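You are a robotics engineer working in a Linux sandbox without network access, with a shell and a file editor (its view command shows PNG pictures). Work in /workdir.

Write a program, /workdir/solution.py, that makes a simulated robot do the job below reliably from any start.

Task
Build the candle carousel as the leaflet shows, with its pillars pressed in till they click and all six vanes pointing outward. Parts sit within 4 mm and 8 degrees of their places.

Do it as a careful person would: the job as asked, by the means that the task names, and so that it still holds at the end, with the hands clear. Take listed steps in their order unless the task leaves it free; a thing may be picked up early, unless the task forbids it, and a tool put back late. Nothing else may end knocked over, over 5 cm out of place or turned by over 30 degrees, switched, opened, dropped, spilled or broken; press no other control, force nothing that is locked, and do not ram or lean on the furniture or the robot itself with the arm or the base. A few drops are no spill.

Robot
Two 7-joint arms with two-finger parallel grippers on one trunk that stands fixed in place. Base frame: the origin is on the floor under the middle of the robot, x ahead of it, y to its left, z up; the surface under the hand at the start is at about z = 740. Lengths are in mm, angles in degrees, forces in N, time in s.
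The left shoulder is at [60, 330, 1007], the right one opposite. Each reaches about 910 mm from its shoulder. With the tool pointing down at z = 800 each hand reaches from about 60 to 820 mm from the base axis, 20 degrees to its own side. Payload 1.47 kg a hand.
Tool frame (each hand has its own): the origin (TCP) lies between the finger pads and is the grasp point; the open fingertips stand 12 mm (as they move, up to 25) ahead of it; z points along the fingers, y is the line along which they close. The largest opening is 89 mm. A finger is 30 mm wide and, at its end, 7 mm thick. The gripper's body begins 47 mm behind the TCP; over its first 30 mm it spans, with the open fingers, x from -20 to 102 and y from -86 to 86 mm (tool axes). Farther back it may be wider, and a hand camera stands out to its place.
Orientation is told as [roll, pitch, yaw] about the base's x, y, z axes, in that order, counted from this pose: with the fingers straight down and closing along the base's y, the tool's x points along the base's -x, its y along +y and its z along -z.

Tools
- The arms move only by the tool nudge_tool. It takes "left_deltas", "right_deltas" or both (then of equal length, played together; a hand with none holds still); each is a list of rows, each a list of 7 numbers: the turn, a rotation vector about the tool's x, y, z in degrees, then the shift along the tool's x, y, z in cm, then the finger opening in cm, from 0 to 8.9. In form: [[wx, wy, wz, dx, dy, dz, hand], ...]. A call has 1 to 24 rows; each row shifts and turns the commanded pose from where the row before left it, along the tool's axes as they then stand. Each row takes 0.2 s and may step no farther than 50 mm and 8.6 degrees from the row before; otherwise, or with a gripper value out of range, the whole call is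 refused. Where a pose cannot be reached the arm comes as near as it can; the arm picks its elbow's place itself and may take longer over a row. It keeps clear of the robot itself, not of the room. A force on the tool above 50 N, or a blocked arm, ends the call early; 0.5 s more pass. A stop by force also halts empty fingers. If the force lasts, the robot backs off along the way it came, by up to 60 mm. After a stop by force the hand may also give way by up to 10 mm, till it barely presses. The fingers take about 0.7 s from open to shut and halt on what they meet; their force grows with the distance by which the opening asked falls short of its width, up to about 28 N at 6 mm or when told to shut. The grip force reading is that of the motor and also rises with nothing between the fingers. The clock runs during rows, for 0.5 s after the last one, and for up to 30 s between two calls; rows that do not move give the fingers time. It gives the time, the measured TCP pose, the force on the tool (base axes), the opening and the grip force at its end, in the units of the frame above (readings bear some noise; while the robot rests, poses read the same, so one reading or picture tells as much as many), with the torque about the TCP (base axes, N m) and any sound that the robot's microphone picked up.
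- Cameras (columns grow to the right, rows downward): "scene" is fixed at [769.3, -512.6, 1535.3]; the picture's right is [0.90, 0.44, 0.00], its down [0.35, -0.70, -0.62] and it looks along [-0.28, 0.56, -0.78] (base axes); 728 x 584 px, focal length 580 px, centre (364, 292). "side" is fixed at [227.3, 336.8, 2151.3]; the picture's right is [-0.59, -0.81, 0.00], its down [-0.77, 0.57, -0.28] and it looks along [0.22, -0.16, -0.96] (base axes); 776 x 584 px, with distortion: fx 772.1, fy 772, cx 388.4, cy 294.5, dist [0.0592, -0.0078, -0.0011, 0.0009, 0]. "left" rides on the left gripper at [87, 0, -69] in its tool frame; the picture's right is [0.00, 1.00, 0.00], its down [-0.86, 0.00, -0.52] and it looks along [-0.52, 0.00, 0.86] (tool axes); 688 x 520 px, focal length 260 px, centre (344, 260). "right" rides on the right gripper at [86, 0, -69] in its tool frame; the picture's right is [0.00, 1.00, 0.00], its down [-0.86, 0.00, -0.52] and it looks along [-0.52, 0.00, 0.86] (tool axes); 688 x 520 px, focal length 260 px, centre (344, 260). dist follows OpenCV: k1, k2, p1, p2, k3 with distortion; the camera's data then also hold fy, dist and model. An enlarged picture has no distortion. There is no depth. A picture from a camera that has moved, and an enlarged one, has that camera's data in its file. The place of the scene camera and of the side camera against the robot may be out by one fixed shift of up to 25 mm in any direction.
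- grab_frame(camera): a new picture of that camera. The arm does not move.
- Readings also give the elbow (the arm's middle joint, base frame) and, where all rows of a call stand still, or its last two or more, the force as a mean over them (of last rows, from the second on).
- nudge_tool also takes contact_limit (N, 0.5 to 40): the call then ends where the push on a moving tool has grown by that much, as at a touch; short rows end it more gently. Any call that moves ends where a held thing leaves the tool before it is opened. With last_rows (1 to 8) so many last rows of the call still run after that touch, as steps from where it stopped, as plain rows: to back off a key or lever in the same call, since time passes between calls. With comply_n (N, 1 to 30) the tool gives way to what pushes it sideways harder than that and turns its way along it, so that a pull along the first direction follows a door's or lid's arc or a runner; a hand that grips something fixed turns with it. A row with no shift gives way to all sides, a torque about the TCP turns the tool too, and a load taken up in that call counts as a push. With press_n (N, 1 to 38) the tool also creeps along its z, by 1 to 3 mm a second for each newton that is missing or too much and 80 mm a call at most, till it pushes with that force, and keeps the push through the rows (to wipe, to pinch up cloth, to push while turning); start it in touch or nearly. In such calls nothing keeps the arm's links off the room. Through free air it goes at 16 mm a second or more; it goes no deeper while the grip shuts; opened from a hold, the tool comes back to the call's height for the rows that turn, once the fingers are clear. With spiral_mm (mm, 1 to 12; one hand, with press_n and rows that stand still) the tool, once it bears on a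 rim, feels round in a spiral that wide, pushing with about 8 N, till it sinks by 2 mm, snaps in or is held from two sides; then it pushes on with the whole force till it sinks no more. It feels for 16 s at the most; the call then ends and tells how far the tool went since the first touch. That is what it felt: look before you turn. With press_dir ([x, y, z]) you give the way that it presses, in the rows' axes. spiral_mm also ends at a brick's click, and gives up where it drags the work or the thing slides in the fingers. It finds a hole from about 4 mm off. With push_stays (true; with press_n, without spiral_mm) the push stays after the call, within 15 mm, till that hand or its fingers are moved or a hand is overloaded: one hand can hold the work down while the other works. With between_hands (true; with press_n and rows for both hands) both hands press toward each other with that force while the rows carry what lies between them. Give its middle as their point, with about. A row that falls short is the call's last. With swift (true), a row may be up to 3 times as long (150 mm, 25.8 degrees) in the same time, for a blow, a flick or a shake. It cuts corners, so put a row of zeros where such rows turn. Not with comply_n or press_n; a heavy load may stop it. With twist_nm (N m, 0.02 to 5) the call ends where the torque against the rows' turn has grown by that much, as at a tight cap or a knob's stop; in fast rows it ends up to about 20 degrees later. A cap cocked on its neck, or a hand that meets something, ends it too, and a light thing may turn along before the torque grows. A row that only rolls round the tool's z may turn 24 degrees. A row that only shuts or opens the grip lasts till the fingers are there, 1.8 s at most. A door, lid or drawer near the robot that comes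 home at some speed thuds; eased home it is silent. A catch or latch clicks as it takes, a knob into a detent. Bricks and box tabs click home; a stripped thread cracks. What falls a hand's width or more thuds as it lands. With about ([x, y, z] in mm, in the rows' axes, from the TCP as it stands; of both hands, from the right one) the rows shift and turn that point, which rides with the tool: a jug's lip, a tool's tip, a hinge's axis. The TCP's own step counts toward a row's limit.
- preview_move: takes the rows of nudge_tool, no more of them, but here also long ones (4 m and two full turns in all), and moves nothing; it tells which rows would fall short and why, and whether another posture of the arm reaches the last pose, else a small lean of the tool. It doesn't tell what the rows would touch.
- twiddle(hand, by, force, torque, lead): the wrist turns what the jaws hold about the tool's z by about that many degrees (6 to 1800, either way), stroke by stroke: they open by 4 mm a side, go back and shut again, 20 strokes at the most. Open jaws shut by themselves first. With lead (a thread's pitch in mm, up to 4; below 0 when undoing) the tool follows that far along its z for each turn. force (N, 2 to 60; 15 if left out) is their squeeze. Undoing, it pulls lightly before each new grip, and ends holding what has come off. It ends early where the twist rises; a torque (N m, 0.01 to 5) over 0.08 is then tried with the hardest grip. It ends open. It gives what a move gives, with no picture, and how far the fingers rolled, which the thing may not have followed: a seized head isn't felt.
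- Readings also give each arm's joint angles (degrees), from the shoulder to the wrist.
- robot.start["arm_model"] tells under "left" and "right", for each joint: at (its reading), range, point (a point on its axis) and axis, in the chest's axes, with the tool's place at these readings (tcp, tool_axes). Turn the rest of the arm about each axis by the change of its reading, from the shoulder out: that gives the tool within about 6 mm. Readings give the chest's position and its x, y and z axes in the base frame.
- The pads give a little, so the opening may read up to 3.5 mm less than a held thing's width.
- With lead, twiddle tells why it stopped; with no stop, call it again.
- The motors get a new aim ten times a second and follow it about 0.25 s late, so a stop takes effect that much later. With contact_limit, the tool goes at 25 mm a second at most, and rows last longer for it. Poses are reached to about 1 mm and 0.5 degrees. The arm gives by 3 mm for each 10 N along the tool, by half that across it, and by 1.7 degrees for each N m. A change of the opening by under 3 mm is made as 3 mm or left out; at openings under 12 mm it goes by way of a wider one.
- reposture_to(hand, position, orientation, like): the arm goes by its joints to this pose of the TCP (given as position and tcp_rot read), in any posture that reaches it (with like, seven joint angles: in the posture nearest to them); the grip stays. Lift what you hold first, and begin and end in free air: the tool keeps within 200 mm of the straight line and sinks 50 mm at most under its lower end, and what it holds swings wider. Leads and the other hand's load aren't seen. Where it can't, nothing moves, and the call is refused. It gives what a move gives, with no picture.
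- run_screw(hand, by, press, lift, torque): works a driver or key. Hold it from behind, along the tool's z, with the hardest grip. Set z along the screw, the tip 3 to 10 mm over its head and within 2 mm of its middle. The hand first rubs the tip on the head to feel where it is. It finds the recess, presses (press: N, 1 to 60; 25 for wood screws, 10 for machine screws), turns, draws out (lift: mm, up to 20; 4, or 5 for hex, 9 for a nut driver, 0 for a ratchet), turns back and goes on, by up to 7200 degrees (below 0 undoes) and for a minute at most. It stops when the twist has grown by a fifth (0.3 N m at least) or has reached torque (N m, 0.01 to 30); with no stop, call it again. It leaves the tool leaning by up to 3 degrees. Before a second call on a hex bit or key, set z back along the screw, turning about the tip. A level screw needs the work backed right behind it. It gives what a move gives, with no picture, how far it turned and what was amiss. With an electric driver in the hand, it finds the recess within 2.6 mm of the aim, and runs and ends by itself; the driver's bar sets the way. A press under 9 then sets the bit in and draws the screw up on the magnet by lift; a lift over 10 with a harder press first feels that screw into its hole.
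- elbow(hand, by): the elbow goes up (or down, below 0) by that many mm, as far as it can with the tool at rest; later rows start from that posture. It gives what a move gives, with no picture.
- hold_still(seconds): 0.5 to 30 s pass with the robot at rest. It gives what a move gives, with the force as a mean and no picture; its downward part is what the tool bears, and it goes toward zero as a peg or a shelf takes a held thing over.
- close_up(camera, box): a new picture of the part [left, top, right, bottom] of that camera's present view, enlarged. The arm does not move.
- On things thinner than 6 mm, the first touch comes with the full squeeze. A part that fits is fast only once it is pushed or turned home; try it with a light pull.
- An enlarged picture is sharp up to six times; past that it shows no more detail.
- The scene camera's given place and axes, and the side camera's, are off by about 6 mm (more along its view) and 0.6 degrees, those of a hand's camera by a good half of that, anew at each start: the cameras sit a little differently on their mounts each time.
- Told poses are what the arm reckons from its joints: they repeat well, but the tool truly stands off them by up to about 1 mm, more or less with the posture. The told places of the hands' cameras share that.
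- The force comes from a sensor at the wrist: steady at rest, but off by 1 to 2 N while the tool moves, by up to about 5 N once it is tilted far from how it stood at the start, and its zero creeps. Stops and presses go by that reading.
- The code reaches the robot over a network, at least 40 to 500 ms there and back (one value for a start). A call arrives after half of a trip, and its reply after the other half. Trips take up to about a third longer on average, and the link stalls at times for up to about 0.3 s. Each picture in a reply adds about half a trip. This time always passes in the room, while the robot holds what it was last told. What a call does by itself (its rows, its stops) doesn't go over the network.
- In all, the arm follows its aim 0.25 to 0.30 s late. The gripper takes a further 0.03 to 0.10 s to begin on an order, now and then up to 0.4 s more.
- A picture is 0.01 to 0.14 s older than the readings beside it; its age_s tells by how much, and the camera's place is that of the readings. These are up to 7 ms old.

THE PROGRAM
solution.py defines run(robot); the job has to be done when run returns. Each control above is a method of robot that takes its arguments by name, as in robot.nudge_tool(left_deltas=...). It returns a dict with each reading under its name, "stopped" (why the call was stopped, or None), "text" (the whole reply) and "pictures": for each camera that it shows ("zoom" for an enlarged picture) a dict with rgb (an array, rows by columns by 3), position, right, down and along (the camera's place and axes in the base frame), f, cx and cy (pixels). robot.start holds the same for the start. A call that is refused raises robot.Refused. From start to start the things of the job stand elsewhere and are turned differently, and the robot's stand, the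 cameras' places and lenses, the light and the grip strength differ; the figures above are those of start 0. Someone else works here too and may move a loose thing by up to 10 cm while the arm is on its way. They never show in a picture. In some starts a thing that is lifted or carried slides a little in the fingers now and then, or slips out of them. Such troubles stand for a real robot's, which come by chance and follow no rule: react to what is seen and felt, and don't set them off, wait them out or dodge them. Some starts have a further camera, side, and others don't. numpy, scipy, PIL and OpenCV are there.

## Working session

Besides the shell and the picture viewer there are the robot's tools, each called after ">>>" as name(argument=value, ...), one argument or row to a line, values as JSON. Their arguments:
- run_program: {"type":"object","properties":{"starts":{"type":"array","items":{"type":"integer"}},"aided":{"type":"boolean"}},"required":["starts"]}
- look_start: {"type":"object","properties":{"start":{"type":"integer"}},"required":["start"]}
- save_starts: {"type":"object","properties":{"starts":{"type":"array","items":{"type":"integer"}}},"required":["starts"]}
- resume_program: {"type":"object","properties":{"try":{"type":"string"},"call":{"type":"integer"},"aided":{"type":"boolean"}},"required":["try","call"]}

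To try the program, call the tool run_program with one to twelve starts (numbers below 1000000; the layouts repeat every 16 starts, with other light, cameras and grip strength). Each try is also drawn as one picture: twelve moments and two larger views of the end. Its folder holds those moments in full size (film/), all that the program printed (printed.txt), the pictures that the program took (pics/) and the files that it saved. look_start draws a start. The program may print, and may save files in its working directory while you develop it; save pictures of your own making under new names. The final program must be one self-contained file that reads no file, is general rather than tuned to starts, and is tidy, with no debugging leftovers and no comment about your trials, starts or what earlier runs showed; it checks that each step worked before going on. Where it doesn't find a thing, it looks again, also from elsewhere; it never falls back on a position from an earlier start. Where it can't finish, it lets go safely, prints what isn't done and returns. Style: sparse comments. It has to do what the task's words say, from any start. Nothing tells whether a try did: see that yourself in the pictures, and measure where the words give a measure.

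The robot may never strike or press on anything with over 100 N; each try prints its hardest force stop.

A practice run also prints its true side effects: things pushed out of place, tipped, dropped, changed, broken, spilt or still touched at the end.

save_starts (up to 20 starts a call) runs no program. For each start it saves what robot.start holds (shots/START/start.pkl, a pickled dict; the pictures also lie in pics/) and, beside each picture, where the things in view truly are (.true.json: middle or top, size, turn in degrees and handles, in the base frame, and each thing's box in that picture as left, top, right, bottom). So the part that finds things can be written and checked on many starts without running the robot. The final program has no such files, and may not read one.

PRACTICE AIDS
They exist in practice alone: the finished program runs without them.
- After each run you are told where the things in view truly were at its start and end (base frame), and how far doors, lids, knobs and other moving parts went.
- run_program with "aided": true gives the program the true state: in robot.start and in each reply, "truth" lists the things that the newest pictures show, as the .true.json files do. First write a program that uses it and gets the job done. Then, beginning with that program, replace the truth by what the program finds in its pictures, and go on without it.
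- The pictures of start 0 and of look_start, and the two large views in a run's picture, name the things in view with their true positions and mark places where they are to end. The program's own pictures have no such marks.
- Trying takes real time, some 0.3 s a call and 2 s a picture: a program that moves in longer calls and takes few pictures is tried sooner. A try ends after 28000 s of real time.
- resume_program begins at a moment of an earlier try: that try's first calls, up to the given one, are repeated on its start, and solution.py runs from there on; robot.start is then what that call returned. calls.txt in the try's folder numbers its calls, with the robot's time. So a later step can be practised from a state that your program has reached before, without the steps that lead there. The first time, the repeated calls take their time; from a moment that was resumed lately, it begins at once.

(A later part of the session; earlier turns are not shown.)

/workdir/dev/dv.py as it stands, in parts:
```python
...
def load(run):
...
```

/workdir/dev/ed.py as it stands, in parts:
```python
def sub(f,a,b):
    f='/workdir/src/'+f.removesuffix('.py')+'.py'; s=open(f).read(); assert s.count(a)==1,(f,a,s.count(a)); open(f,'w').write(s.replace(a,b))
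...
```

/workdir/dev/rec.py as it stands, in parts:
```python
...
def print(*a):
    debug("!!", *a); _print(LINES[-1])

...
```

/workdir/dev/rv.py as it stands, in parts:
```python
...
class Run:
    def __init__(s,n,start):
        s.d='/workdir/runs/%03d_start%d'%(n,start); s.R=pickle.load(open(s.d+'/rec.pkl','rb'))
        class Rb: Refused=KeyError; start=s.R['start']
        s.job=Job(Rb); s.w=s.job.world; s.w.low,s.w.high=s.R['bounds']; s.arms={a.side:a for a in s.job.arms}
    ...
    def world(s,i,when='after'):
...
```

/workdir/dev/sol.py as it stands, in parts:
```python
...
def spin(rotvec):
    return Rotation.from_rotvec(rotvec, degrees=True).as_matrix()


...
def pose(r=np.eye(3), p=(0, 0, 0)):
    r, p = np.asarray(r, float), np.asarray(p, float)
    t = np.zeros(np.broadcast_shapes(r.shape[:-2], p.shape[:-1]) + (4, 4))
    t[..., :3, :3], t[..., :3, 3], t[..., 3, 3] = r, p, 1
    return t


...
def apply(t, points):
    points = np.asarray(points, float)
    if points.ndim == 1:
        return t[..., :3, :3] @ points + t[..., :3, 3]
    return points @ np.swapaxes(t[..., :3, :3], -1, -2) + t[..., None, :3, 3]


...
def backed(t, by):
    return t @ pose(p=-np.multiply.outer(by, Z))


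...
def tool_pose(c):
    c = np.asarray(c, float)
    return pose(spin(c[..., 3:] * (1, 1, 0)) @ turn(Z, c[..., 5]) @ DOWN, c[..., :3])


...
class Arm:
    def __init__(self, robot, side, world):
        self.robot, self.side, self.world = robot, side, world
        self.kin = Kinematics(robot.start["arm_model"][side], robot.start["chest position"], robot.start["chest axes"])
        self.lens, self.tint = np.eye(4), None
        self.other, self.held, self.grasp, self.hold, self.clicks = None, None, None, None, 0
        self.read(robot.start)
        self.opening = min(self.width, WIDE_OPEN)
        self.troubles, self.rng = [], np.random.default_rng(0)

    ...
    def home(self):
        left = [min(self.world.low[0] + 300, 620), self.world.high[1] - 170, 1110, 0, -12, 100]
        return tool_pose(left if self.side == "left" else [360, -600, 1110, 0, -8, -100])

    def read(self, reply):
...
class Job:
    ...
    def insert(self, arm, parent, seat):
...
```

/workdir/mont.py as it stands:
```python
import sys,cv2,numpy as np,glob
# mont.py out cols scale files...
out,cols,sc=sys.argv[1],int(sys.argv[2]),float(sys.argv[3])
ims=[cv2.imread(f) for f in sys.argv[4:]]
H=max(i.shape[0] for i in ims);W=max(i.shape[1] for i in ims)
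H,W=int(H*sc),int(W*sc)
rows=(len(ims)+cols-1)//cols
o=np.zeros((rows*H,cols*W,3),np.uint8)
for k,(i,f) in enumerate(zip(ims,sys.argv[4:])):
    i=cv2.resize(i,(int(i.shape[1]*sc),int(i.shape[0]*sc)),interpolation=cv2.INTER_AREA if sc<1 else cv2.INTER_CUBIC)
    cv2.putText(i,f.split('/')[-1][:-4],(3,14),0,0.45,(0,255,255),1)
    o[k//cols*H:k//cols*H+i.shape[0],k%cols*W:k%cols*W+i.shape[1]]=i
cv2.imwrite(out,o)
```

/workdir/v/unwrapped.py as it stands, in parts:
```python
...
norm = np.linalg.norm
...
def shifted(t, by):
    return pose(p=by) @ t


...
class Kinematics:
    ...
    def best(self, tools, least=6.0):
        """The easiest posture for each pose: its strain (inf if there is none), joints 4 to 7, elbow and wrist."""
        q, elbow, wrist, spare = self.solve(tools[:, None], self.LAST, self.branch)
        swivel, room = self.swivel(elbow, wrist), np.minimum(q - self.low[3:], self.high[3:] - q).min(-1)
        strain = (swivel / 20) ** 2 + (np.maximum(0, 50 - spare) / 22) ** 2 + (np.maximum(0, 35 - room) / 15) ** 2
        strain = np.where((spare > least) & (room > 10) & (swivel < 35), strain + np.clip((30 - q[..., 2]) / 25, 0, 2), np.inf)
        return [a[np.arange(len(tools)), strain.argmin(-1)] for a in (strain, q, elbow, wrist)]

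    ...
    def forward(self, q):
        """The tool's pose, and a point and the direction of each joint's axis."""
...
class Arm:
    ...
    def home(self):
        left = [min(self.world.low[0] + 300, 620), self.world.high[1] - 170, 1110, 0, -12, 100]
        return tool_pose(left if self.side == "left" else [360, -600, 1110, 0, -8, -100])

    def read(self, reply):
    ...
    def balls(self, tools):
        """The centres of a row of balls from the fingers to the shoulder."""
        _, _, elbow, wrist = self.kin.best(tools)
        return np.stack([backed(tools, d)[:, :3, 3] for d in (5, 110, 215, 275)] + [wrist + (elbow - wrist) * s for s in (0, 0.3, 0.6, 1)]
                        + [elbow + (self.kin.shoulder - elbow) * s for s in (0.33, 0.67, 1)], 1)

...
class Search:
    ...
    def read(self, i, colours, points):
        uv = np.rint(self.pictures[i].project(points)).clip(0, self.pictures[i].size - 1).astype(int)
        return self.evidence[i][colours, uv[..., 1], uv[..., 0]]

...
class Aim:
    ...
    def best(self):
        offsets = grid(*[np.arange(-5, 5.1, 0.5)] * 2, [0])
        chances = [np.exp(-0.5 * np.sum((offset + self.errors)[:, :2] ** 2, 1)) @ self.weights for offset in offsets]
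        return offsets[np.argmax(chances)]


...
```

View /workdir/v/b.png

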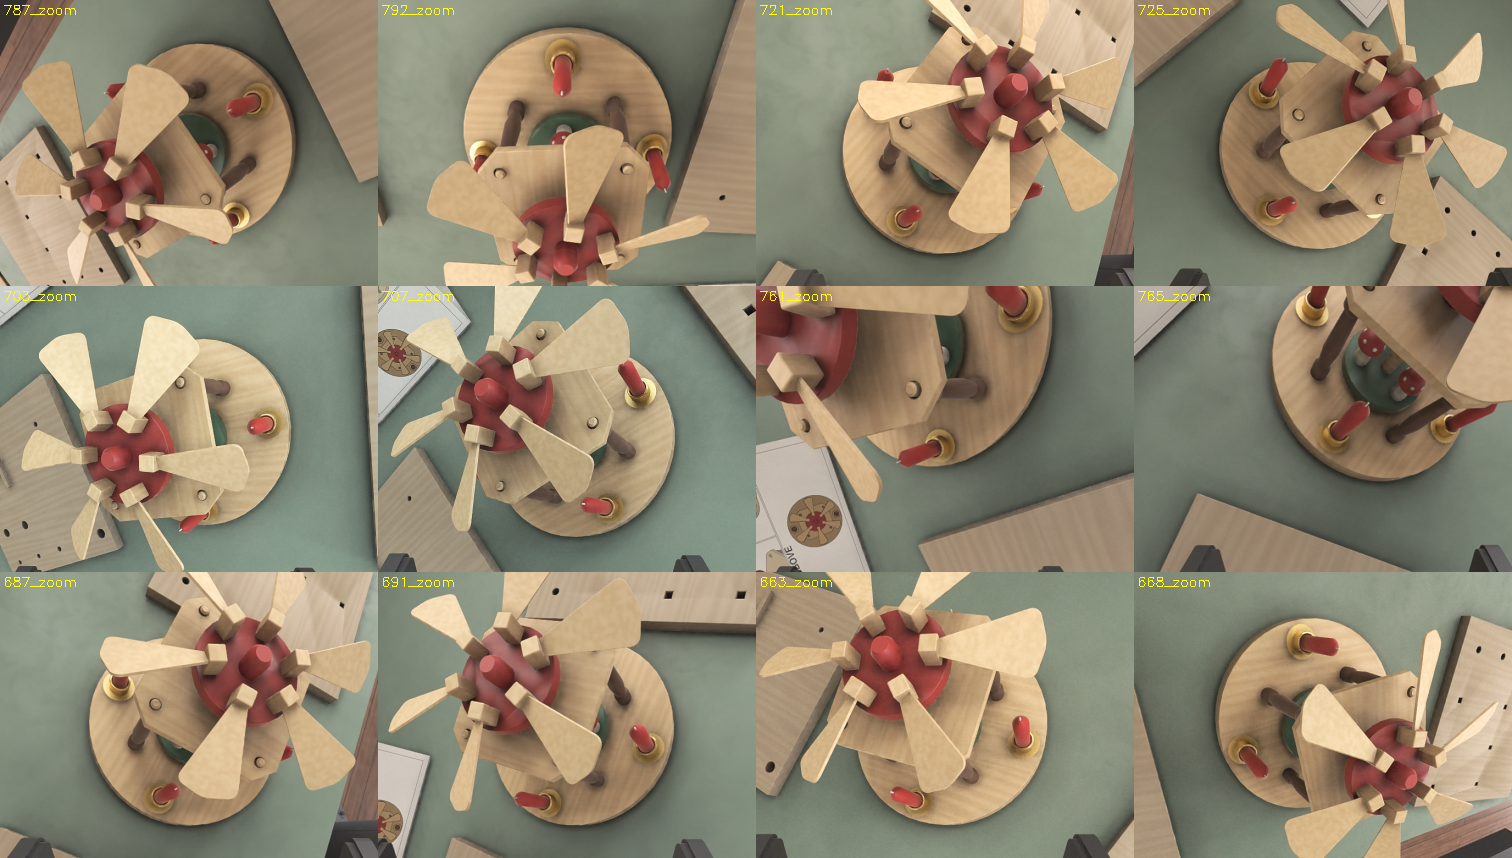

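```bash
cd /workdir/dev && cat > t41.py <<'EOF'
from rv import *
import json
r=Run(45,64); a=r.arms['right']; seen={}
for f in glob.glob('/workdir/runs/*/pics/000_s*.json')+glob.glob('/workdir/shots/*/pics/*_s*e.json'):
    if 'true' in f: continue
    p=json.load(open(f))['position']; seen[tuple(p)]=f.split('/')[3]+f[-10:-5]
P=np.array(list(seen)); print(len(P),'cameras; lowest',np.sort(P[:,2])[:10])
print(a.balls(a.home[None])[0].round())
d=norm(P[:,None]-a.balls(a.home[None])[0],axis=-1).min(1)
for i in np.argsort(d)[:8]: print(list(seen.values())[i],P[i],d[i].round())
ds=np.minimum(*[norm(P-x.kin.shoulder,axis=1) for x in r.arms.values()])
print([(P[i].round().tolist(),ds[i].round()) for i in np.argsort(ds)[:14]])
zs=[]
for s in (64,66,69,70,72):
    r=Run(45,s)
    for n,kw,rep,_ in r.log:
        if 'left_position' in rep:
            for x in r.arms.values():
                x.read(rep); zs.append(x.kin.forward(x.joints)[1][5])
zs=np.array(zs); print('wrist z',np.percentile(zs[:,2],[50,90,99,100]), zs[np.argsort(-zs[:,2])[:60:6]].round())
for dx in (0,110,-110,200,-200):
    h=shifted(a.home,dx*X); print(dx,a.kin.best(h[None])[0], r.arms['left'].kin.best(shifted(r.arms['left'].home,dx*X)[None])[0])
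EOF
OPENBLAS_NUM_THREADS=1 python3 t41.py; grep -n "home" ../src/*.py; sed -n 134,164p ../src/60_picture.py
```

```text
80 cameras; lowest [1147.7 1355.6 1370.8 1390.6 1391.2 1403.  1409.9 1410.1 1432.5 1491.7]
[[ 359. -600. 1115.]
 [ 345. -600. 1219.]
 [ 330. -600. 1323.]
 [ 322. -600. 1382.]
 [ 275. -544. 1347.]
 [ 204. -467. 1333.]
 [ 132. -391. 1319.]
 [  37. -290. 1301.]
 [  45. -303. 1204.]
 [  52. -317. 1104.]
 [  60. -330. 1007.]]
048_start75scene [ 322.3 -648.1 1355.6] 55.0
5scene [  -3.1 -462.8 1512.9] 247.0
034_start68scene [ 483.8 -692.  1558.4] 256.0
033_start53_side [ 170.1 -786.7 1147.7] 265.0
048_start73scene [ 551.7 -523.1 1521.8] 280.0
7scene [ -58.1 -333.6 1588.1] 306.0
12scene [-160.8 -297.9 1539.1] 310.0
034_start65scene [ 624.2 -687.9 1403. ] 316.0
[([170.0, -787.0, 1148.0], np.float64(491.0)), ([-3.0, -463.0, 1513.0], np.float64(527.0)), ([322.0, -648.0, 1356.0], np.float64(540.0)), ([-161.0, -298.0, 1539.0], np.float64(577.0)), ([-58.0, -334.0, 1588.0], np.float64(593.0)), ([-73.0, -674.0, 1494.0], np.float64(611.0)), ([28.0, -330.0, 1637.0], np.float64(631.0)), ([-19.0, -268.0, 1673.0], np.float64(674.0)), ([552.0, -523.0, 1522.0], np.float64(738.0)), ([624.0, -688.0, 1403.0], np.float64(777.0)), ([484.0, -692.0, 1558.0], np.float64(784.0)), ([212.0, 350.0, 1791.0], np.float64(799.0)), ([278.0, 418.0, 1775.0], np.float64(803.0)), ([144.0, -183.0, 1793.0], np.float64(804.0))]
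wrist z [1311.6  1345.45 1348.29 1359.92] [[ 533.  144. 1360.]
 [ 269. -551. 1349.]
 [ 259. -563. 1348.]
 [ 259. -563. 1348.]
 [ 259. -563. 1348.]
 [ 259. -563. 1348.]
 [ 259. -563. 1348.]
 [ 259. -563. 1348.]
 [ 259. -563. 1348.]
 [ 259. -563. 1348.]]
0 [0.02] [0.]
110 [0.09] [0.09]
-110 [0.12] [0.05]
200 [0.02] [2.98]
-200 [0.76] [0.1]
../src/50_arm.py:16:    def home(self):
../src/50_arm.py:175:        place = np.array([max(self.world.low[0] + 70, 430), 170 * np.sign(self.home[1, 3]), 1060])
../src/50_arm.py:213:        if max(apart(self.tool, self.home)) > 12:
../src/50_arm.py:214:            self.travel(self.home)
../src/80_grasps.py:114:    gap = arm.link_gaps(way, things, arm.other.home)
../src/80_grasps.py:216:    lean = sum((between(t[:, :3, 2], -Z) / 50) ** 2 - 2 * t[:, 1, 2] * -np.sign(g.arm.home[1, 3]) for t, g in ((gives, giver), (takes, taker)))
    def viewpoints(self, point, distance, before, varied, slants):
        """The best few free tool poses with the point in view, from another side than in the pictures before."""
        arm, r = self.arm, self.ATTITUDES
        sight = r @ self.AIM
        tools, slant = pose(r, point - distance * sight - r @ self.mount[:3, 3]), between(sight, -Z)
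        cost = arm.kin.best(tools)[0] + ((slant - slant.clip(*slants)) / 10) ** 2 + apart(tools, arm.tool)[1] / 60
        for picture in before:
            cost += 8 * np.exp(-(between(sight, point - picture.told[:3, 3]) / 24) ** 2)
            if varied:
                cost += 6 * np.exp(-(apart(tools, picture.tool)[1] / 65) ** 2) + 5 * np.exp(-(between(r[:, :, 2], picture.tool[:3, 2]) / 28) ** 2)
        shares = np.linspace(0.1, 0.85, 16)
        line = point - sight[:, None] * (distance * (1 - shares))[:, None]
        gap = np.minimum(arm.world.distance(line, arm.world.standing()), box_distance(gripper_boxes(arm.other.width), apply(inv(arm.other.tool), line)))
        cost += 6 * ramp((gap / shares).min(1), 20, 0)
        order = np.argsort(cost)[:min(120, np.isfinite(cost).sum())]
        return tools[order][arm.margins(tools[order], WIDE_OPEN * (not arm.held)) > 20][:3] if len(order) else ()

    def go_to_view(self, point, distance, before=(), varied=False, slants=(0, 28)):
        arm = self.arm
        choices = (self.viewpoints(point, far, before, varied, slants) for far in (distance, distance + 120))
        for tool in chain.from_iterable(choices):
            try:
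                arm.travel(tool)
            except Missing:
                raise
            except Setback:
                continue
            if not arm.held and arm.opening != WIDE_OPEN:
                arm.fingers(WIDE_OPEN)
            return
        raise Setback("no place to look from")
```

```bash
cd /workdir && python3 - <<'EOF'
import sys; sys.path.insert(0,'dev')
from ed import *
sub('50_arm','''        left = [min(self.world.low[0] + 300, 620), self.world.high[1] - 170, 1110, 0, -12, 100]
        return tool_pose(left if self.side == "left" else [360, -600, 1110, 0, -8, -100])
''','''        """A place out of the other hand's way, where the wrist is clear of the fixed cameras."""
        if self.side == "left":
            place, aside = [min(self.world.low[0] + 300, 620), self.world.high[1] - 170, 1110, 0, -12, 100], -X
        else:
            place, aside = [360, -600, 1110, 0, -8, -100], X
        places = shifted(tool_pose(place), np.outer((0, 100, 200), aside))
        room = norm(backed(places, 230)[:, None, :3, 3] - self.fixed_cameras, axis=-1)
        return places[room.min(1, initial=170).argmax()]
''')
sub('50_arm','''        self.lens, self.tint = np.eye(4), None
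''','''        self.lens, self.tint = np.eye(4), None
        fixed = [shot["position"] for name, shot in robot.start["pictures"].items() if name in ("scene", "side")]
        self.fixed_cameras = np.reshape(fixed, (-1, 3))
''')
EOF
sed -i "s/class Rb: Refused=KeyError; start=s.R\['start'\]/class Rb: Refused=KeyError; start=dict(s.R['start'],pictures={})/" dev/rv.py
cat src/*.py dev/nodebug.py > dev/sol.py; cd dev; cat > t42.py <<'EOF'
from rv import *
tot=[]
for f in sorted(glob.glob('/workdir/runs/0*/rec.pkl')):
    n,s=f.split('/')[3].split('_start')
    if int(n) not in (20,22,23,45): continue
    r=Run(int(n),int(s)); last=None; out=[]
    for i,(nm,kw,rep,_) in enumerate(r.log):
        for k,a in r.arms.items():
            rows=kw.get(k+'_deltas') if nm=='nudge_tool' else None
            if rows and last and rows[0][6]==0 and 1<rep[k+'_grip_width']<30 and abs(last[k+'_grip_width']-rep[k+'_grip_width'])<1 and 'contact_limit' not in kw:
                a.read(last); T=a.tool
                for row in rows:
                    T=T@pose(spin(np.array(row[:3])),np.array(row[3:6])*10); p=apply(T,30*Z)
                    out.append((p[0]-r.w.low[0],p[2]-740,i))
        if 'left_position' in rep: last=rep
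    o=np.array(out); tot.append(o); print(n,s,len(o),'edge',r.w.low[0],'beyond',(o[:,0]<5).sum(),'<50',(o[:,0]<50).sum(),'min',o[:,0].min().round(),'h',np.percentile(o[:,1],[50,90,100]).round())
o=np.concatenate(tot); print([(d,(o[:,0]<d).mean().round(3)) for d in (5,25,50,100)])
EOF
OPENBLAS_NUM_THREADS=1 python3 t42.py; sed -n 186,250p ../src/80_grasps.py
```

```text
020 16 545 edge 372.0 beyond 0 <50 14 min 27.0 h [135. 228. 259.]
020 26 549 edge 272.0 beyond 0 <50 23 min 27.0 h [125. 253. 295.]
020 27 603 edge 320.0 beyond 0 <50 7 min 45.0 h [145. 231. 260.]
020 28 721 edge 324.0 beyond 0 <50 0 min 55.0 h [146. 261. 307.]
020 29 632 edge 416.0 beyond 0 <50 0 min 51.0 h [150. 236. 327.]
020 30 525 edge 320.0 beyond 0 <50 8 min 36.0 h [139. 255. 346.]
022 31 613 edge 416.0 beyond 0 <50 0 min 56.0 h [156. 253. 306.]
022 32 559 edge 368.0 beyond 0 <50 18 min 31.0 h [139. 232. 260.]
022 34 527 edge 224.0 beyond 0 <50 8 min 41.0 h [133. 250. 345.]
022 36 576 edge 420.0 beyond 0 <50 0 min 65.0 h [134. 229. 255.]
022 37 600 edge 368.0 beyond 0 <50 42 min 23.0 h [145. 275. 344.]
022 39 589 edge 272.0 beyond 8 <50 23 min -9.0 h [133. 239. 295.]
023 41 584 edge 272.0 beyond 0 <50 9 min 43.0 h [138. 231. 345.]
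023 43 567 edge 324.0 beyond 0 <50 15 min 38.0 h [145. 252. 322.]
023 44 707 edge 320.0 beyond 0 <50 0 min 60.0 h [142. 253. 304.]
023 46 620 edge 320.0 beyond 0 <50 8 min 36.0 h [146. 252. 295.]
023 49 605 edge 272.0 beyond 0 <50 30 min 33.0 h [130. 230. 345.]
023 51 529 edge 416.0 beyond 0 <50 10 min 35.0 h [144. 251. 285.]
045 64 555 edge 372.0 beyond 0 <50 22 min 28.0 h [136. 243. 258.]
045 66 586 edge 220.0 beyond 0 <50 3 min 45.0 h [146. 253. 297.]
045 69 586 edge 368.0 beyond 0 <50 49 min 23.0 h [138. 255. 343.]
045 70 589 edge 272.0 beyond 0 <50 35 min 27.0 h [146. 253. 327.]
045 71 72 edge 272.0 beyond 0 <50 0 min 52.0 h [125. 145. 145.]
045 72 650 edge 220.0 beyond 0 <50 0 min 78.0 h [144. 230. 259.]
[(5, np.float64(0.001)), (25, np.float64(0.003)), (50, np.float64(0.024)), (100, np.float64(0.11))]
        i, k = rows[0], columns[0]
        if total[i, k] >= limit:
            break
        if pick.known[i, k] and place.known[i, twins[i, k]]:
            return Route(total[i, k], Grasp(pick.arm, grasps.tools[i, k], grasps.widths[i], total[i, k]))
        pick.settle(rows, columns)
        free = np.isfinite(pick.values[rows, columns])
        place.settle(rows[free], twins[rows, columns][free])
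    return NO_ROUTE


def hands_gap(mine, my_opening, theirs, their_opening, dense=False):
    return box_distance(gripper_boxes(my_opening), apply(inv(mine) @ theirs, gripper_points(their_opening, dense))).min(-1)


def clear_of_each_other(one, two):
    """The least gap between two grippers on one part, as each opens and draws back."""
    gaps = []
    for a, b in ((one, two), (two, one)):
        way = backed(a.tool, APPROACH)
        for opening, tools in ((opening_for(a.width), way), (a.width, way[:1])):
            gaps += [*hands_gap(tools, opening, b.tool, b.width, True), *hands_gap(b.tool, b.width, tools, opening, True)]
    return min(gaps)


def meeting(shape, giver, taker, world):
    """The cost of the best pose in the air for passing the part, and that pose."""
    turns = pose(Rotation.random(1500, random_state=0).as_matrix())
    turns = turns @ pose(p=-shape.middle)
    gives, takes = (turns @ grasp.tool for grasp in (giver, taker))
    lean = sum((between(t[:, :3, 2], -Z) / 50) ** 2 - 2 * t[:, 1, 2] * -np.sign(g.arm.home[1, 3]) for t, g in ((gives, giver), (takes, taker)))
    turns = turns[np.argsort(lean)[:70]]
    spots = grid(max(world.low[0] + 110, 400) + np.array([0, 90]), (-150, 0, 150), world.table + np.array([130, 210, 290]))
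    risk = (spots[:, 2] - world.table) / 120 + 2 * (norm((spots - world.all(BASE)[0].middle)[:, :2], axis=1) < 150)
    poses, things = shifted(turns[None], spots[:, None]).reshape(-1, 4, 4), world.standing()
    cost = np.repeat(risk, len(turns)) + sum(strain_of(g.arm, poses @ g.tool, apply(poses, shape.middle), 55.0) for g in (giver, taker))
    for i in np.argsort(cost)[:min(60, np.isfinite(cost).sum())]:
        ways = [backed(poses[i] @ g.tool, np.array([0.0, 110])) for g in (giver, taker)]
        if all(np.isfinite(g.arm.kin.best(way)[0]).all() and world.gaps(way, 35.0, things).min() > 20
               and g.arm.link_gaps(way, things, other[0], True).min() > 5 for g, way, other in zip((giver, taker), ways, ways[::-1])):
            return cost[i], poses[i]
    return np.inf, None


def handover(givers, place, world):
    """The cheapest way for the other hand to take the part over and seat it."""
    grasps, best = place.grasps, NO_ROUTE
    turns = upright(np.zeros(3), np.arange(0, grasps.tools.shape[1], max(grasps.period, 3)) * 15.0)
    takers = [grasp._replace(tool=twist @ grasp.tool) for grasp in place.usable(30) for twist in turns]
    pairs = []
    for giver in givers:
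        for width in np.unique(grasps.widths):
            some = [t for t in takers if t.width == width and t.tool[:3, 2] @ giver.tool[:3, 2] < 0.05]
            if some:
                tools = np.array([t.tool for t in some])
                gaps = np.minimum(hands_gap(giver.tool, giver.width, tools, opening_for(width)), hands_gap(tools, opening_for(width), giver.tool, giver.width))
                pairs += [(giver.cost + t.cost + (between(t.tool[:3, 2], giver.tool[:3, 2]) / 75) ** 2 + 9 * np.exp(-gap / 4), giver, t)
                          for t, gap in zip(some, gaps) if gap > 4]
    tried = []
    for _, giver, taker in sorted(pairs, key=lambda pair: pair[0])[:300]:
        relation = inv(giver.tool) @ taker.tool
        if len(tried) < (4 if best.first else 14) and all(apart(relation, other)[1] > 25 for other in tried):
            gap = clear_of_each_other(giver, taker)
            if gap > 3:
                tried.append(relation)
```

```bash
cd /workdir && python3 dev/final.py /workdir/solution.py; cp -r src src_049; cp solution.py keep/final_049.py; OPENBLAS_NUM_THREADS=1 python3 - <<'EOF'
import pickle, runpy, numpy as np
m=runpy.run_path('/workdir/solution.py'); st=pickle.load(open('/workdir/shots/11/start.pkl','rb'))
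for cam in (None,[322.3,-648.1,1355.6]):
    if cam: st['pictures']['scene']['position']=cam
    class R: Refused=KeyError; start=st
    print([a.home[:3,3].tolist() for a in m['Job'](R).arms])
EOF
```

```text
2403 lines, longest 120 over 140: 0
[[500.0, 430.0, 1110.0], [360.0, -600.0, 1110.0]]
[[500.0, 430.0, 1110.0], [560.0, -600.0, 1110.0]]
```

>>> run_program(
  starts=[75,79,80,81,82,83],
)

```text
start 75: the program ran to its end; ended at 1273 s after 615 calls; force stops 0; side effects: none; picture: runs/049_start75/film.png
truly, at the start (base frame, mm): carousel base middle [556.0, 105.0, 758.0], turned -92.0 degrees; green turntable middle [638.0, 355.0, 823.0], turned -81.0 degrees; red toadstool middle [416.0, 503.0, 772.0], turned -81.0 degrees; red toadstool middle [367.0, 438.0, 763.0], turned -120.0 degrees; red toadstool middle [435.0, 388.0, 772.0], turned -81.0 degrees; carousel top plate middle [595.0, 494.0, 777.0], turned -81.0 degrees; red fan hub middle [521.0, 346.0, 774.0], turned -81.0 degrees; fan vane middle [393.0, -37.0, 752.0], turned 7.0 degrees; fan vane middle [379.0, -236.0, 755.0], turned -57.0 degrees; fan vane middle [483.0, -131.0, 763.0], turned -94.0 degrees; fan vane middle [475.0, -246.0, 763.0], turned -94.0 degrees; fan vane middle [553.0, -136.0, 763.0], turned -94.0 degrees; fan vane middle [544.0, -251.0, 763.0], turned -94.0 degrees; thin red candle middle [476.0, 513.0, 779.0], turned -81.0 degrees; thin red candle middle [485.0, 455.0, 779.0], turned -81.0 degrees; thin red candle middle [440.0, 337.0, 779.0], turned -81.0 degrees
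truly, at the end (base frame, mm): carousel base middle [556.0, 105.0, 758.0], turned -92.0 degrees; green turntable middle [556.0, 105.0, 827.0], turned -121.0 degrees; red toadstool middle [580.0, 91.0, 787.0], turned -88.0 degrees; red toadstool middle [532.0, 92.0, 787.0], turned 143.0 degrees; red toadstool middle [556.0, 133.0, 787.0], turned -106.0 degrees; carousel top plate middle [556.0, 105.0, 876.0], turned -2.0 degrees; red fan hub middle [556.0, 105.0, 913.0], turned -108.0 degrees; fan vane middle [619.0, 118.0, 912.0], turned 12.0 degrees; fan vane middle [598.0, 57.0, 912.0], turned -48.0 degrees; fan vane middle [493.0, 92.0, 912.0], turned -168.0 degrees; fan vane middle [576.0, 166.0, 912.0], turned 72.0 degrees; fan vane middle [536.0, 44.0, 912.0], turned -108.0 degrees; fan vane middle [513.0, 153.0, 912.0], turned 132.0 degrees; thin red candle middle [560.0, 193.0, 797.0], turned 38.0 degrees; thin red candle middle [644.0, 102.0, 797.0], turned -164.0 degrees; thin red candle middle [552.0, 18.0, 797.0], turned -145.0 degrees
The carousel is built.

start 79: the program ran to its end; ended at 1324 s after 640 calls; force stops 0; side effects: none; picture: runs/049_start79/film.png
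truly, at the start (base frame, mm): carousel base middle [647.0, 199.0, 758.0], turned -86.0 degrees; green turntable middle [737.0, 398.0, 823.0], turned -91.0 degrees; red toadstool middle [547.0, 585.0, 772.0], turned -91.0 degrees; red toadstool middle [472.0, 500.0, 763.0], turned 138.0 degrees; red toadstool middle [471.0, 376.0, 763.0], turned 124.0 degrees; carousel top plate middle [721.0, 542.0, 777.0], turned -91.0 degrees; red fan hub middle [620.0, 411.0, 774.0], turned -91.0 degrees; fan vane middle [534.0, -27.0, 763.0], turned -100.0 degrees; fan vane middle [515.0, -140.0, 763.0], turned -100.0 degrees; fan vane middle [603.0, -38.0, 763.0], turned -100.0 degrees; fan vane middle [584.0, -152.0, 763.0], turned -100.0 degrees; fan vane middle [672.0, -50.0, 763.0], turned -100.0 degrees; fan vane middle [653.0, -163.0, 763.0], turned -100.0 degrees; thin red candle middle [607.0, 583.0, 779.0], turned -91.0 degrees; thin red candle middle [605.0, 525.0, 779.0], turned -91.0 degrees; thin red candle middle [539.0, 417.0, 779.0], turned -91.0 degrees
truly, at the end (base frame, mm): carousel base middle [647.0, 199.0, 758.0], turned -86.0 degrees; green turntable middle [647.0, 200.0, 827.0], turned -121.0 degrees; red toadstool middle [647.0, 228.0, 787.0], turned 34.0 degrees; red toadstool middle [671.0, 185.0, 787.0], turned -29.0 degrees; red toadstool middle [623.0, 186.0, 787.0], turned -116.0 degrees; carousel top plate middle [646.0, 199.0, 876.0], turned -86.0 degrees; red fan hub middle [647.0, 200.0, 913.0], turned -20.0 degrees; fan vane middle [586.0, 222.0, 912.0], turned 160.0 degrees; fan vane middle [657.0, 136.0, 912.0], turned -80.0 degrees; fan vane middle [707.0, 177.0, 912.0], turned -20.0 degrees; fan vane middle [636.0, 263.0,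 912.0], turned 100.0 degrees; fan vane middle [696.0, 241.0, 912.0], turned 40.0 degrees; fan vane middle [597.0, 159.0, 912.0], turned -140.0 degrees; thin red candle middle [559.0, 193.0, 797.0], turned 146.0 degrees; thin red candle middle [653.0, 112.0, 797.0], turned -173.0 degrees; thin red candle middle [735.0, 206.0, 797.0], turned -180.0 degrees
The carousel is built.

start 80: the program ran to its end; ended at 1823 s after 774 calls; force stops 0; side effects: none; picture: runs/049_start80/film.png
truly, at the start (base frame, mm): carousel base middle [589.0, 113.0, 758.0], turned -99.0 degrees; green turntable middle [744.0, 315.0, 816.0], turned -178.0 degrees; red toadstool middle [421.0, 543.0, 763.0], turned 126.0 degrees; red toadstool middle [487.0, 565.0, 763.0], turned -70.0 degrees; red toadstool middle [407.0, 297.0, 750.0], turned 54.0 degrees; carousel top plate middle [635.0, 482.0, 777.0], turned -90.0 degrees; red fan hub middle [442.0, 455.0, 774.0], turned 128.0 degrees; fan vane middle [468.0, -103.0, 763.0], turned -87.0 degrees; fan vane middle [447.0, -233.0, 755.0], turned -51.0 degrees; fan vane middle [538.0, -100.0, 763.0], turned -87.0 degrees; fan vane middle [544.0, -215.0, 763.0], turned -87.0 degrees; fan vane middle [608.0, -96.0, 763.0], turned -87.0 degrees; fan vane middle [615.0, -285.0, 755.0], turned 61.0 degrees; thin red candle middle [520.0, 520.0, 779.0], turned -90.0 degrees; thin red candle middle [520.0, 462.0, 779.0], turned -90.0 degrees; thin red candle middle [456.0, 352.0, 779.0], turned -90.0 degrees
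truly, at the end (base frame, mm): carousel base middle [589.0, 113.0, 758.0], turned -100.0 degrees; green turntable middle [588.0, 113.0, 827.0], turned -162.0 degrees; red toadstool middle [607.0, 134.0, 787.0], turned 67.0 degrees; red toadstool middle [597.0, 87.0, 787.0], turned 58.0 degrees; red toadstool middle [561.0, 119.0, 787.0], turned 166.0 degrees; carousel top plate middle [588.0, 113.0, 876.0], turned 80.0 degrees; red fan hub middle [588.0, 114.0, 913.0], turned 101.0 degrees; fan vane middle [649.0, 93.0, 912.0], turned -19.0 degrees; fan vane middle [527.0, 134.0, 912.0], turned 161.0 degrees; fan vane middle [540.0, 71.0, 912.0], turned -139.0 degrees; fan vane middle [576.0, 177.0, 912.0], turned 101.0 degrees; fan vane middle [637.0, 156.0, 912.0], turned 41.0 degrees; fan vane middle [601.0, 51.0, 912.0], turned -79.0 degrees; thin red candle middle [574.0, 26.0, 797.0], turned -155.0 degrees; thin red candle middle [604.0, 200.0, 797.0], turned 13.0 degrees; thin red candle middle [502.0, 128.0, 797.0], turned 78.0 degrees
Setback: the turntable slipped out of the fingers
Setback: the turntable was not made out in the hand
Setback: the turntable was not made out in the hand
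Setback: the turntable is to be grasped afresh
Setback: the fingers did not get round the turntable
The carousel is built.

start 81: the program ran to its end; ended at 1507 s after 684 calls; force stops 0; side effects: none; picture: runs/049_start81/film.png
truly, at the start (base frame, mm): carousel base middle [512.0, 113.0, 758.0], turned -90.0 degrees; green turntable middle [561.0, 307.0, 823.0], turned -100.0 degrees; red toadstool middle [352.0, 555.0, 750.0], turned 78.0 degrees; red toadstool middle [307.0, 487.0, 763.0], turned -14.0 degrees; red toadstool middle [316.0, 420.0, 763.0], turned 135.0 degrees; carousel top plate middle [566.0, 452.0, 777.0], turned -100.0 degrees; red fan hub middle [447.0, 337.0, 774.0], turned -100.0 degrees; fan vane middle [330.0, -90.0, 755.0], turned -68.0 degrees; fan vane middle [366.0, -257.0, 755.0], turned -45.0 degrees; fan vane middle [443.0, -116.0, 763.0], turned -81.0 degrees; fan vane middle [461.0, -229.0, 763.0], turned -81.0 degrees; fan vane middle [540.0, -326.0, 751.0], turned 12.0 degrees; fan vane middle [531.0, -218.0, 763.0], turned -81.0 degrees; thin red candle middle [460.0, 510.0, 779.0], turned -100.0 degrees; thin red candle middle [449.0, 452.0, 779.0], turned -100.0 degrees; thin red candle middle [367.0, 355.0, 779.0], turned -100.0 degrees
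truly, at the end (base frame, mm): carousel base middle [512.0, 113.0, 758.0], turned -90.0 degrees; green turntable middle [512.0, 113.0, 827.0], turned 179.0 degrees; red toadstool middle [537.0, 127.0, 787.0], turned 100.0 degrees; red toadstool middle [512.0, 85.0, 787.0], turned 25.0 degrees; red toadstool middle [489.0, 128.0, 787.0], turned -94.0 degrees; carousel top plate middle [512.0, 113.0, 876.0], turned -180.0 degrees; red fan hub middle [513.0, 113.0, 913.0], turned -170.0 degrees; fan vane middle [490.0, 53.0, 912.0], turned -110.0 degrees; fan vane middle [472.0, 162.0, 912.0], turned 130.0 degrees; fan vane middle [449.0, 102.0, 912.0], turned -170.0 degrees; fan vane middle [554.0, 64.0, 912.0], turned -50.0 degrees; fan vane middle [576.0, 124.0, 912.0], turned 10.0 degrees; fan vane middle [535.0, 173.0, 912.0], turned 70.0 degrees; thin red candle middle [513.0, 25.0, 797.0], turned 106.0 degrees; thin red candle middle [512.0, 201.0, 797.0], turned -110.0 degrees; thin red candle middle [424.0, 113.0, 797.0], turned 85.0 degrees
The carousel is built.

start 82: the program ran to its end; ended at 1304 s after 654 calls; force stops 0; side effects: none; picture: runs/049_start82/film.png
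truly, at the start (base frame, mm): carousel base middle [465.0, 62.0, 758.0], turned -93.0 degrees; green turntable middle [512.0, 287.0, 823.0], turned -92.0 degrees; red toadstool middle [390.0, 520.0, 763.0], turned 79.0 degrees; red toadstool middle [322.0, 418.0, 772.0], turned -92.0 degrees; red toadstool middle [274.0, 272.0, 763.0], turned 6.0 degrees; carousel top plate middle [498.0, 431.0, 777.0], turned -92.0 degrees; red fan hub middle [404.0, 239.0, 774.0], turned 179.0 degrees; fan vane middle [314.0, -178.0, 755.0], turned -23.0 degrees; fan vane middle [328.0, -302.0, 755.0], turned -15.0 degrees; fan vane middle [398.0, -156.0, 763.0], turned -84.0 degrees; fan vane middle [409.0, -270.0, 763.0], turned -84.0 degrees; fan vane middle [468.0, -149.0, 763.0], turned -84.0 degrees; fan vane middle [436.0, -378.0, 752.0], turned 160.0 degrees; thin red candle middle [384.0, 474.0, 779.0], turned -92.0 degrees; thin red candle middle [382.0, 416.0, 779.0], turned -92.0 degrees; thin red candle middle [314.0, 309.0, 779.0], turned -92.0 degrees
truly, at the end (base frame, mm): carousel base middle [465.0, 62.0, 758.0], turned -93.0 degrees; green turntable middle [465.0, 62.0, 827.0], turned -154.0 degrees; red toadstool middle [477.0, 37.0, 787.0], turned -126.0 degrees; red toadstool middle [481.0, 85.0, 787.0], turned -63.0 degrees; red toadstool middle [437.0, 64.0, 787.0], turned -21.0 degrees; carousel top plate middle [465.0, 62.0, 876.0], turned -3.0 degrees; red fan hub middle [465.0, 62.0, 913.0], turned 139.0 degrees; fan vane middle [478.0, 125.0, 912.0], turned 79.0 degrees; fan vane middle [417.0, 105.0, 912.0], turned 139.0 degrees; fan vane middle [526.0, 82.0, 912.0], turned 19.0 degrees; fan vane middle [452.0, -1.0, 912.0], turned -101.0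 degrees; fan vane middle [514.0, 20.0, 912.0], turned -41.0 degrees; fan vane middle [404.0, 42.0, 912.0], turned -161.0 degrees; thin red candle middle [470.0, 150.0, 797.0], turned -38.0 degrees; thin red candle middle [553.0, 58.0, 797.0], turned -108.0 degrees; thin red candle middle [377.0, 66.0, 797.0], turned 159.0 degrees
The carousel is built.

start 83: the program ran to its end; ended at 1470 s after 703 calls; force stops 0; side effects: none; picture: runs/049_start83/film.png
truly, at the start (base frame, mm): carousel base middle [591.0, 58.0, 758.0], turned -132.0 degrees; green turntable middle [735.0, 295.0, 823.0], turned -93.0 degrees; red toadstool middle [551.0, 488.0, 772.0], turned -93.0 degrees; red toadstool middle [470.0, 483.0, 763.0], turned 14.0 degrees; red toadstool middle [492.0, 388.0, 750.0], turned 89.0 degrees; carousel top plate middle [723.0, 440.0, 777.0], turned -93.0 degrees; red fan hub middle [618.0, 312.0, 774.0], turned -93.0 degrees; fan vane middle [484.0, -186.0, 755.0], turned 22.0 degrees; fan vane middle [524.0, -302.0, 763.0], turned -87.0 degrees; fan vane middle [587.0, -183.0, 763.0], turned -87.0 degrees; fan vane middle [593.0, -298.0, 763.0], turned -87.0 degrees; fan vane middle [657.0, -179.0, 763.0], turned -87.0 degrees; fan vane middle [753.0, -379.0, 755.0], turned 24.0 degrees; thin red candle middle [611.0, 484.0, 779.0], turned -93.0 degrees; thin red candle middle [607.0, 426.0, 779.0], turned -93.0 degrees; thin red candle middle [537.0, 320.0, 779.0], turned -93.0 degrees
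truly, at the end (base frame, mm): carousel base middle [591.0, 58.0, 758.0], turned -132.0 degrees; green turntable middle [591.0, 58.0, 827.0], turned 148.0 degrees; red toadstool middle [578.0, 83.0, 787.0], turned -92.0 degrees; red toadstool middle [618.0, 57.0, 787.0], turned -53.0 degrees; red toadstool middle [576.0, 35.0, 787.0], turned -87.0 degrees; carousel top plate middle [592.0, 59.0, 876.0], turned -42.0 degrees; red fan hub middle [590.0, 59.0, 913.0], turned 22.0 degrees; fan vane middle [540.0, 98.0, 912.0], turned 142.0 degrees; fan vane middle [599.0, 122.0, 912.0], turned 82.0 degrees; fan vane middle [531.0, 35.0, 912.0], turned -158.0 degrees; fan vane middle [582.0, -5.0, 912.0], turned -98.0 degrees; fan vane middle [641.0, 19.0, 912.0], turned -38.0 degrees; fan vane middle [650.0, 83.0, 912.0], turned 22.0 degrees; thin red candle middle [532.0, -7.0, 797.0], turned -160.0 degrees; thin red candle middle [650.0, 124.0, 797.0], turned -144.0 degrees; thin red candle middle [656.0, -1.0, 797.0], turned -133.0 degrees
The carousel is built.
```

```bash
cd /workdir; cmp solution.py keep/final_049.py && echo same; python3 mont.py v/a.png 3 0.7 runs/049_start*/film/11_*.png; python3 mont.py v/b.png 6 0.38 $(ls runs/049_start80/pics/*.png | grep -v /000 | sort -t/ -k4 -n | sed -n 19,42p)
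```

```text
same
```

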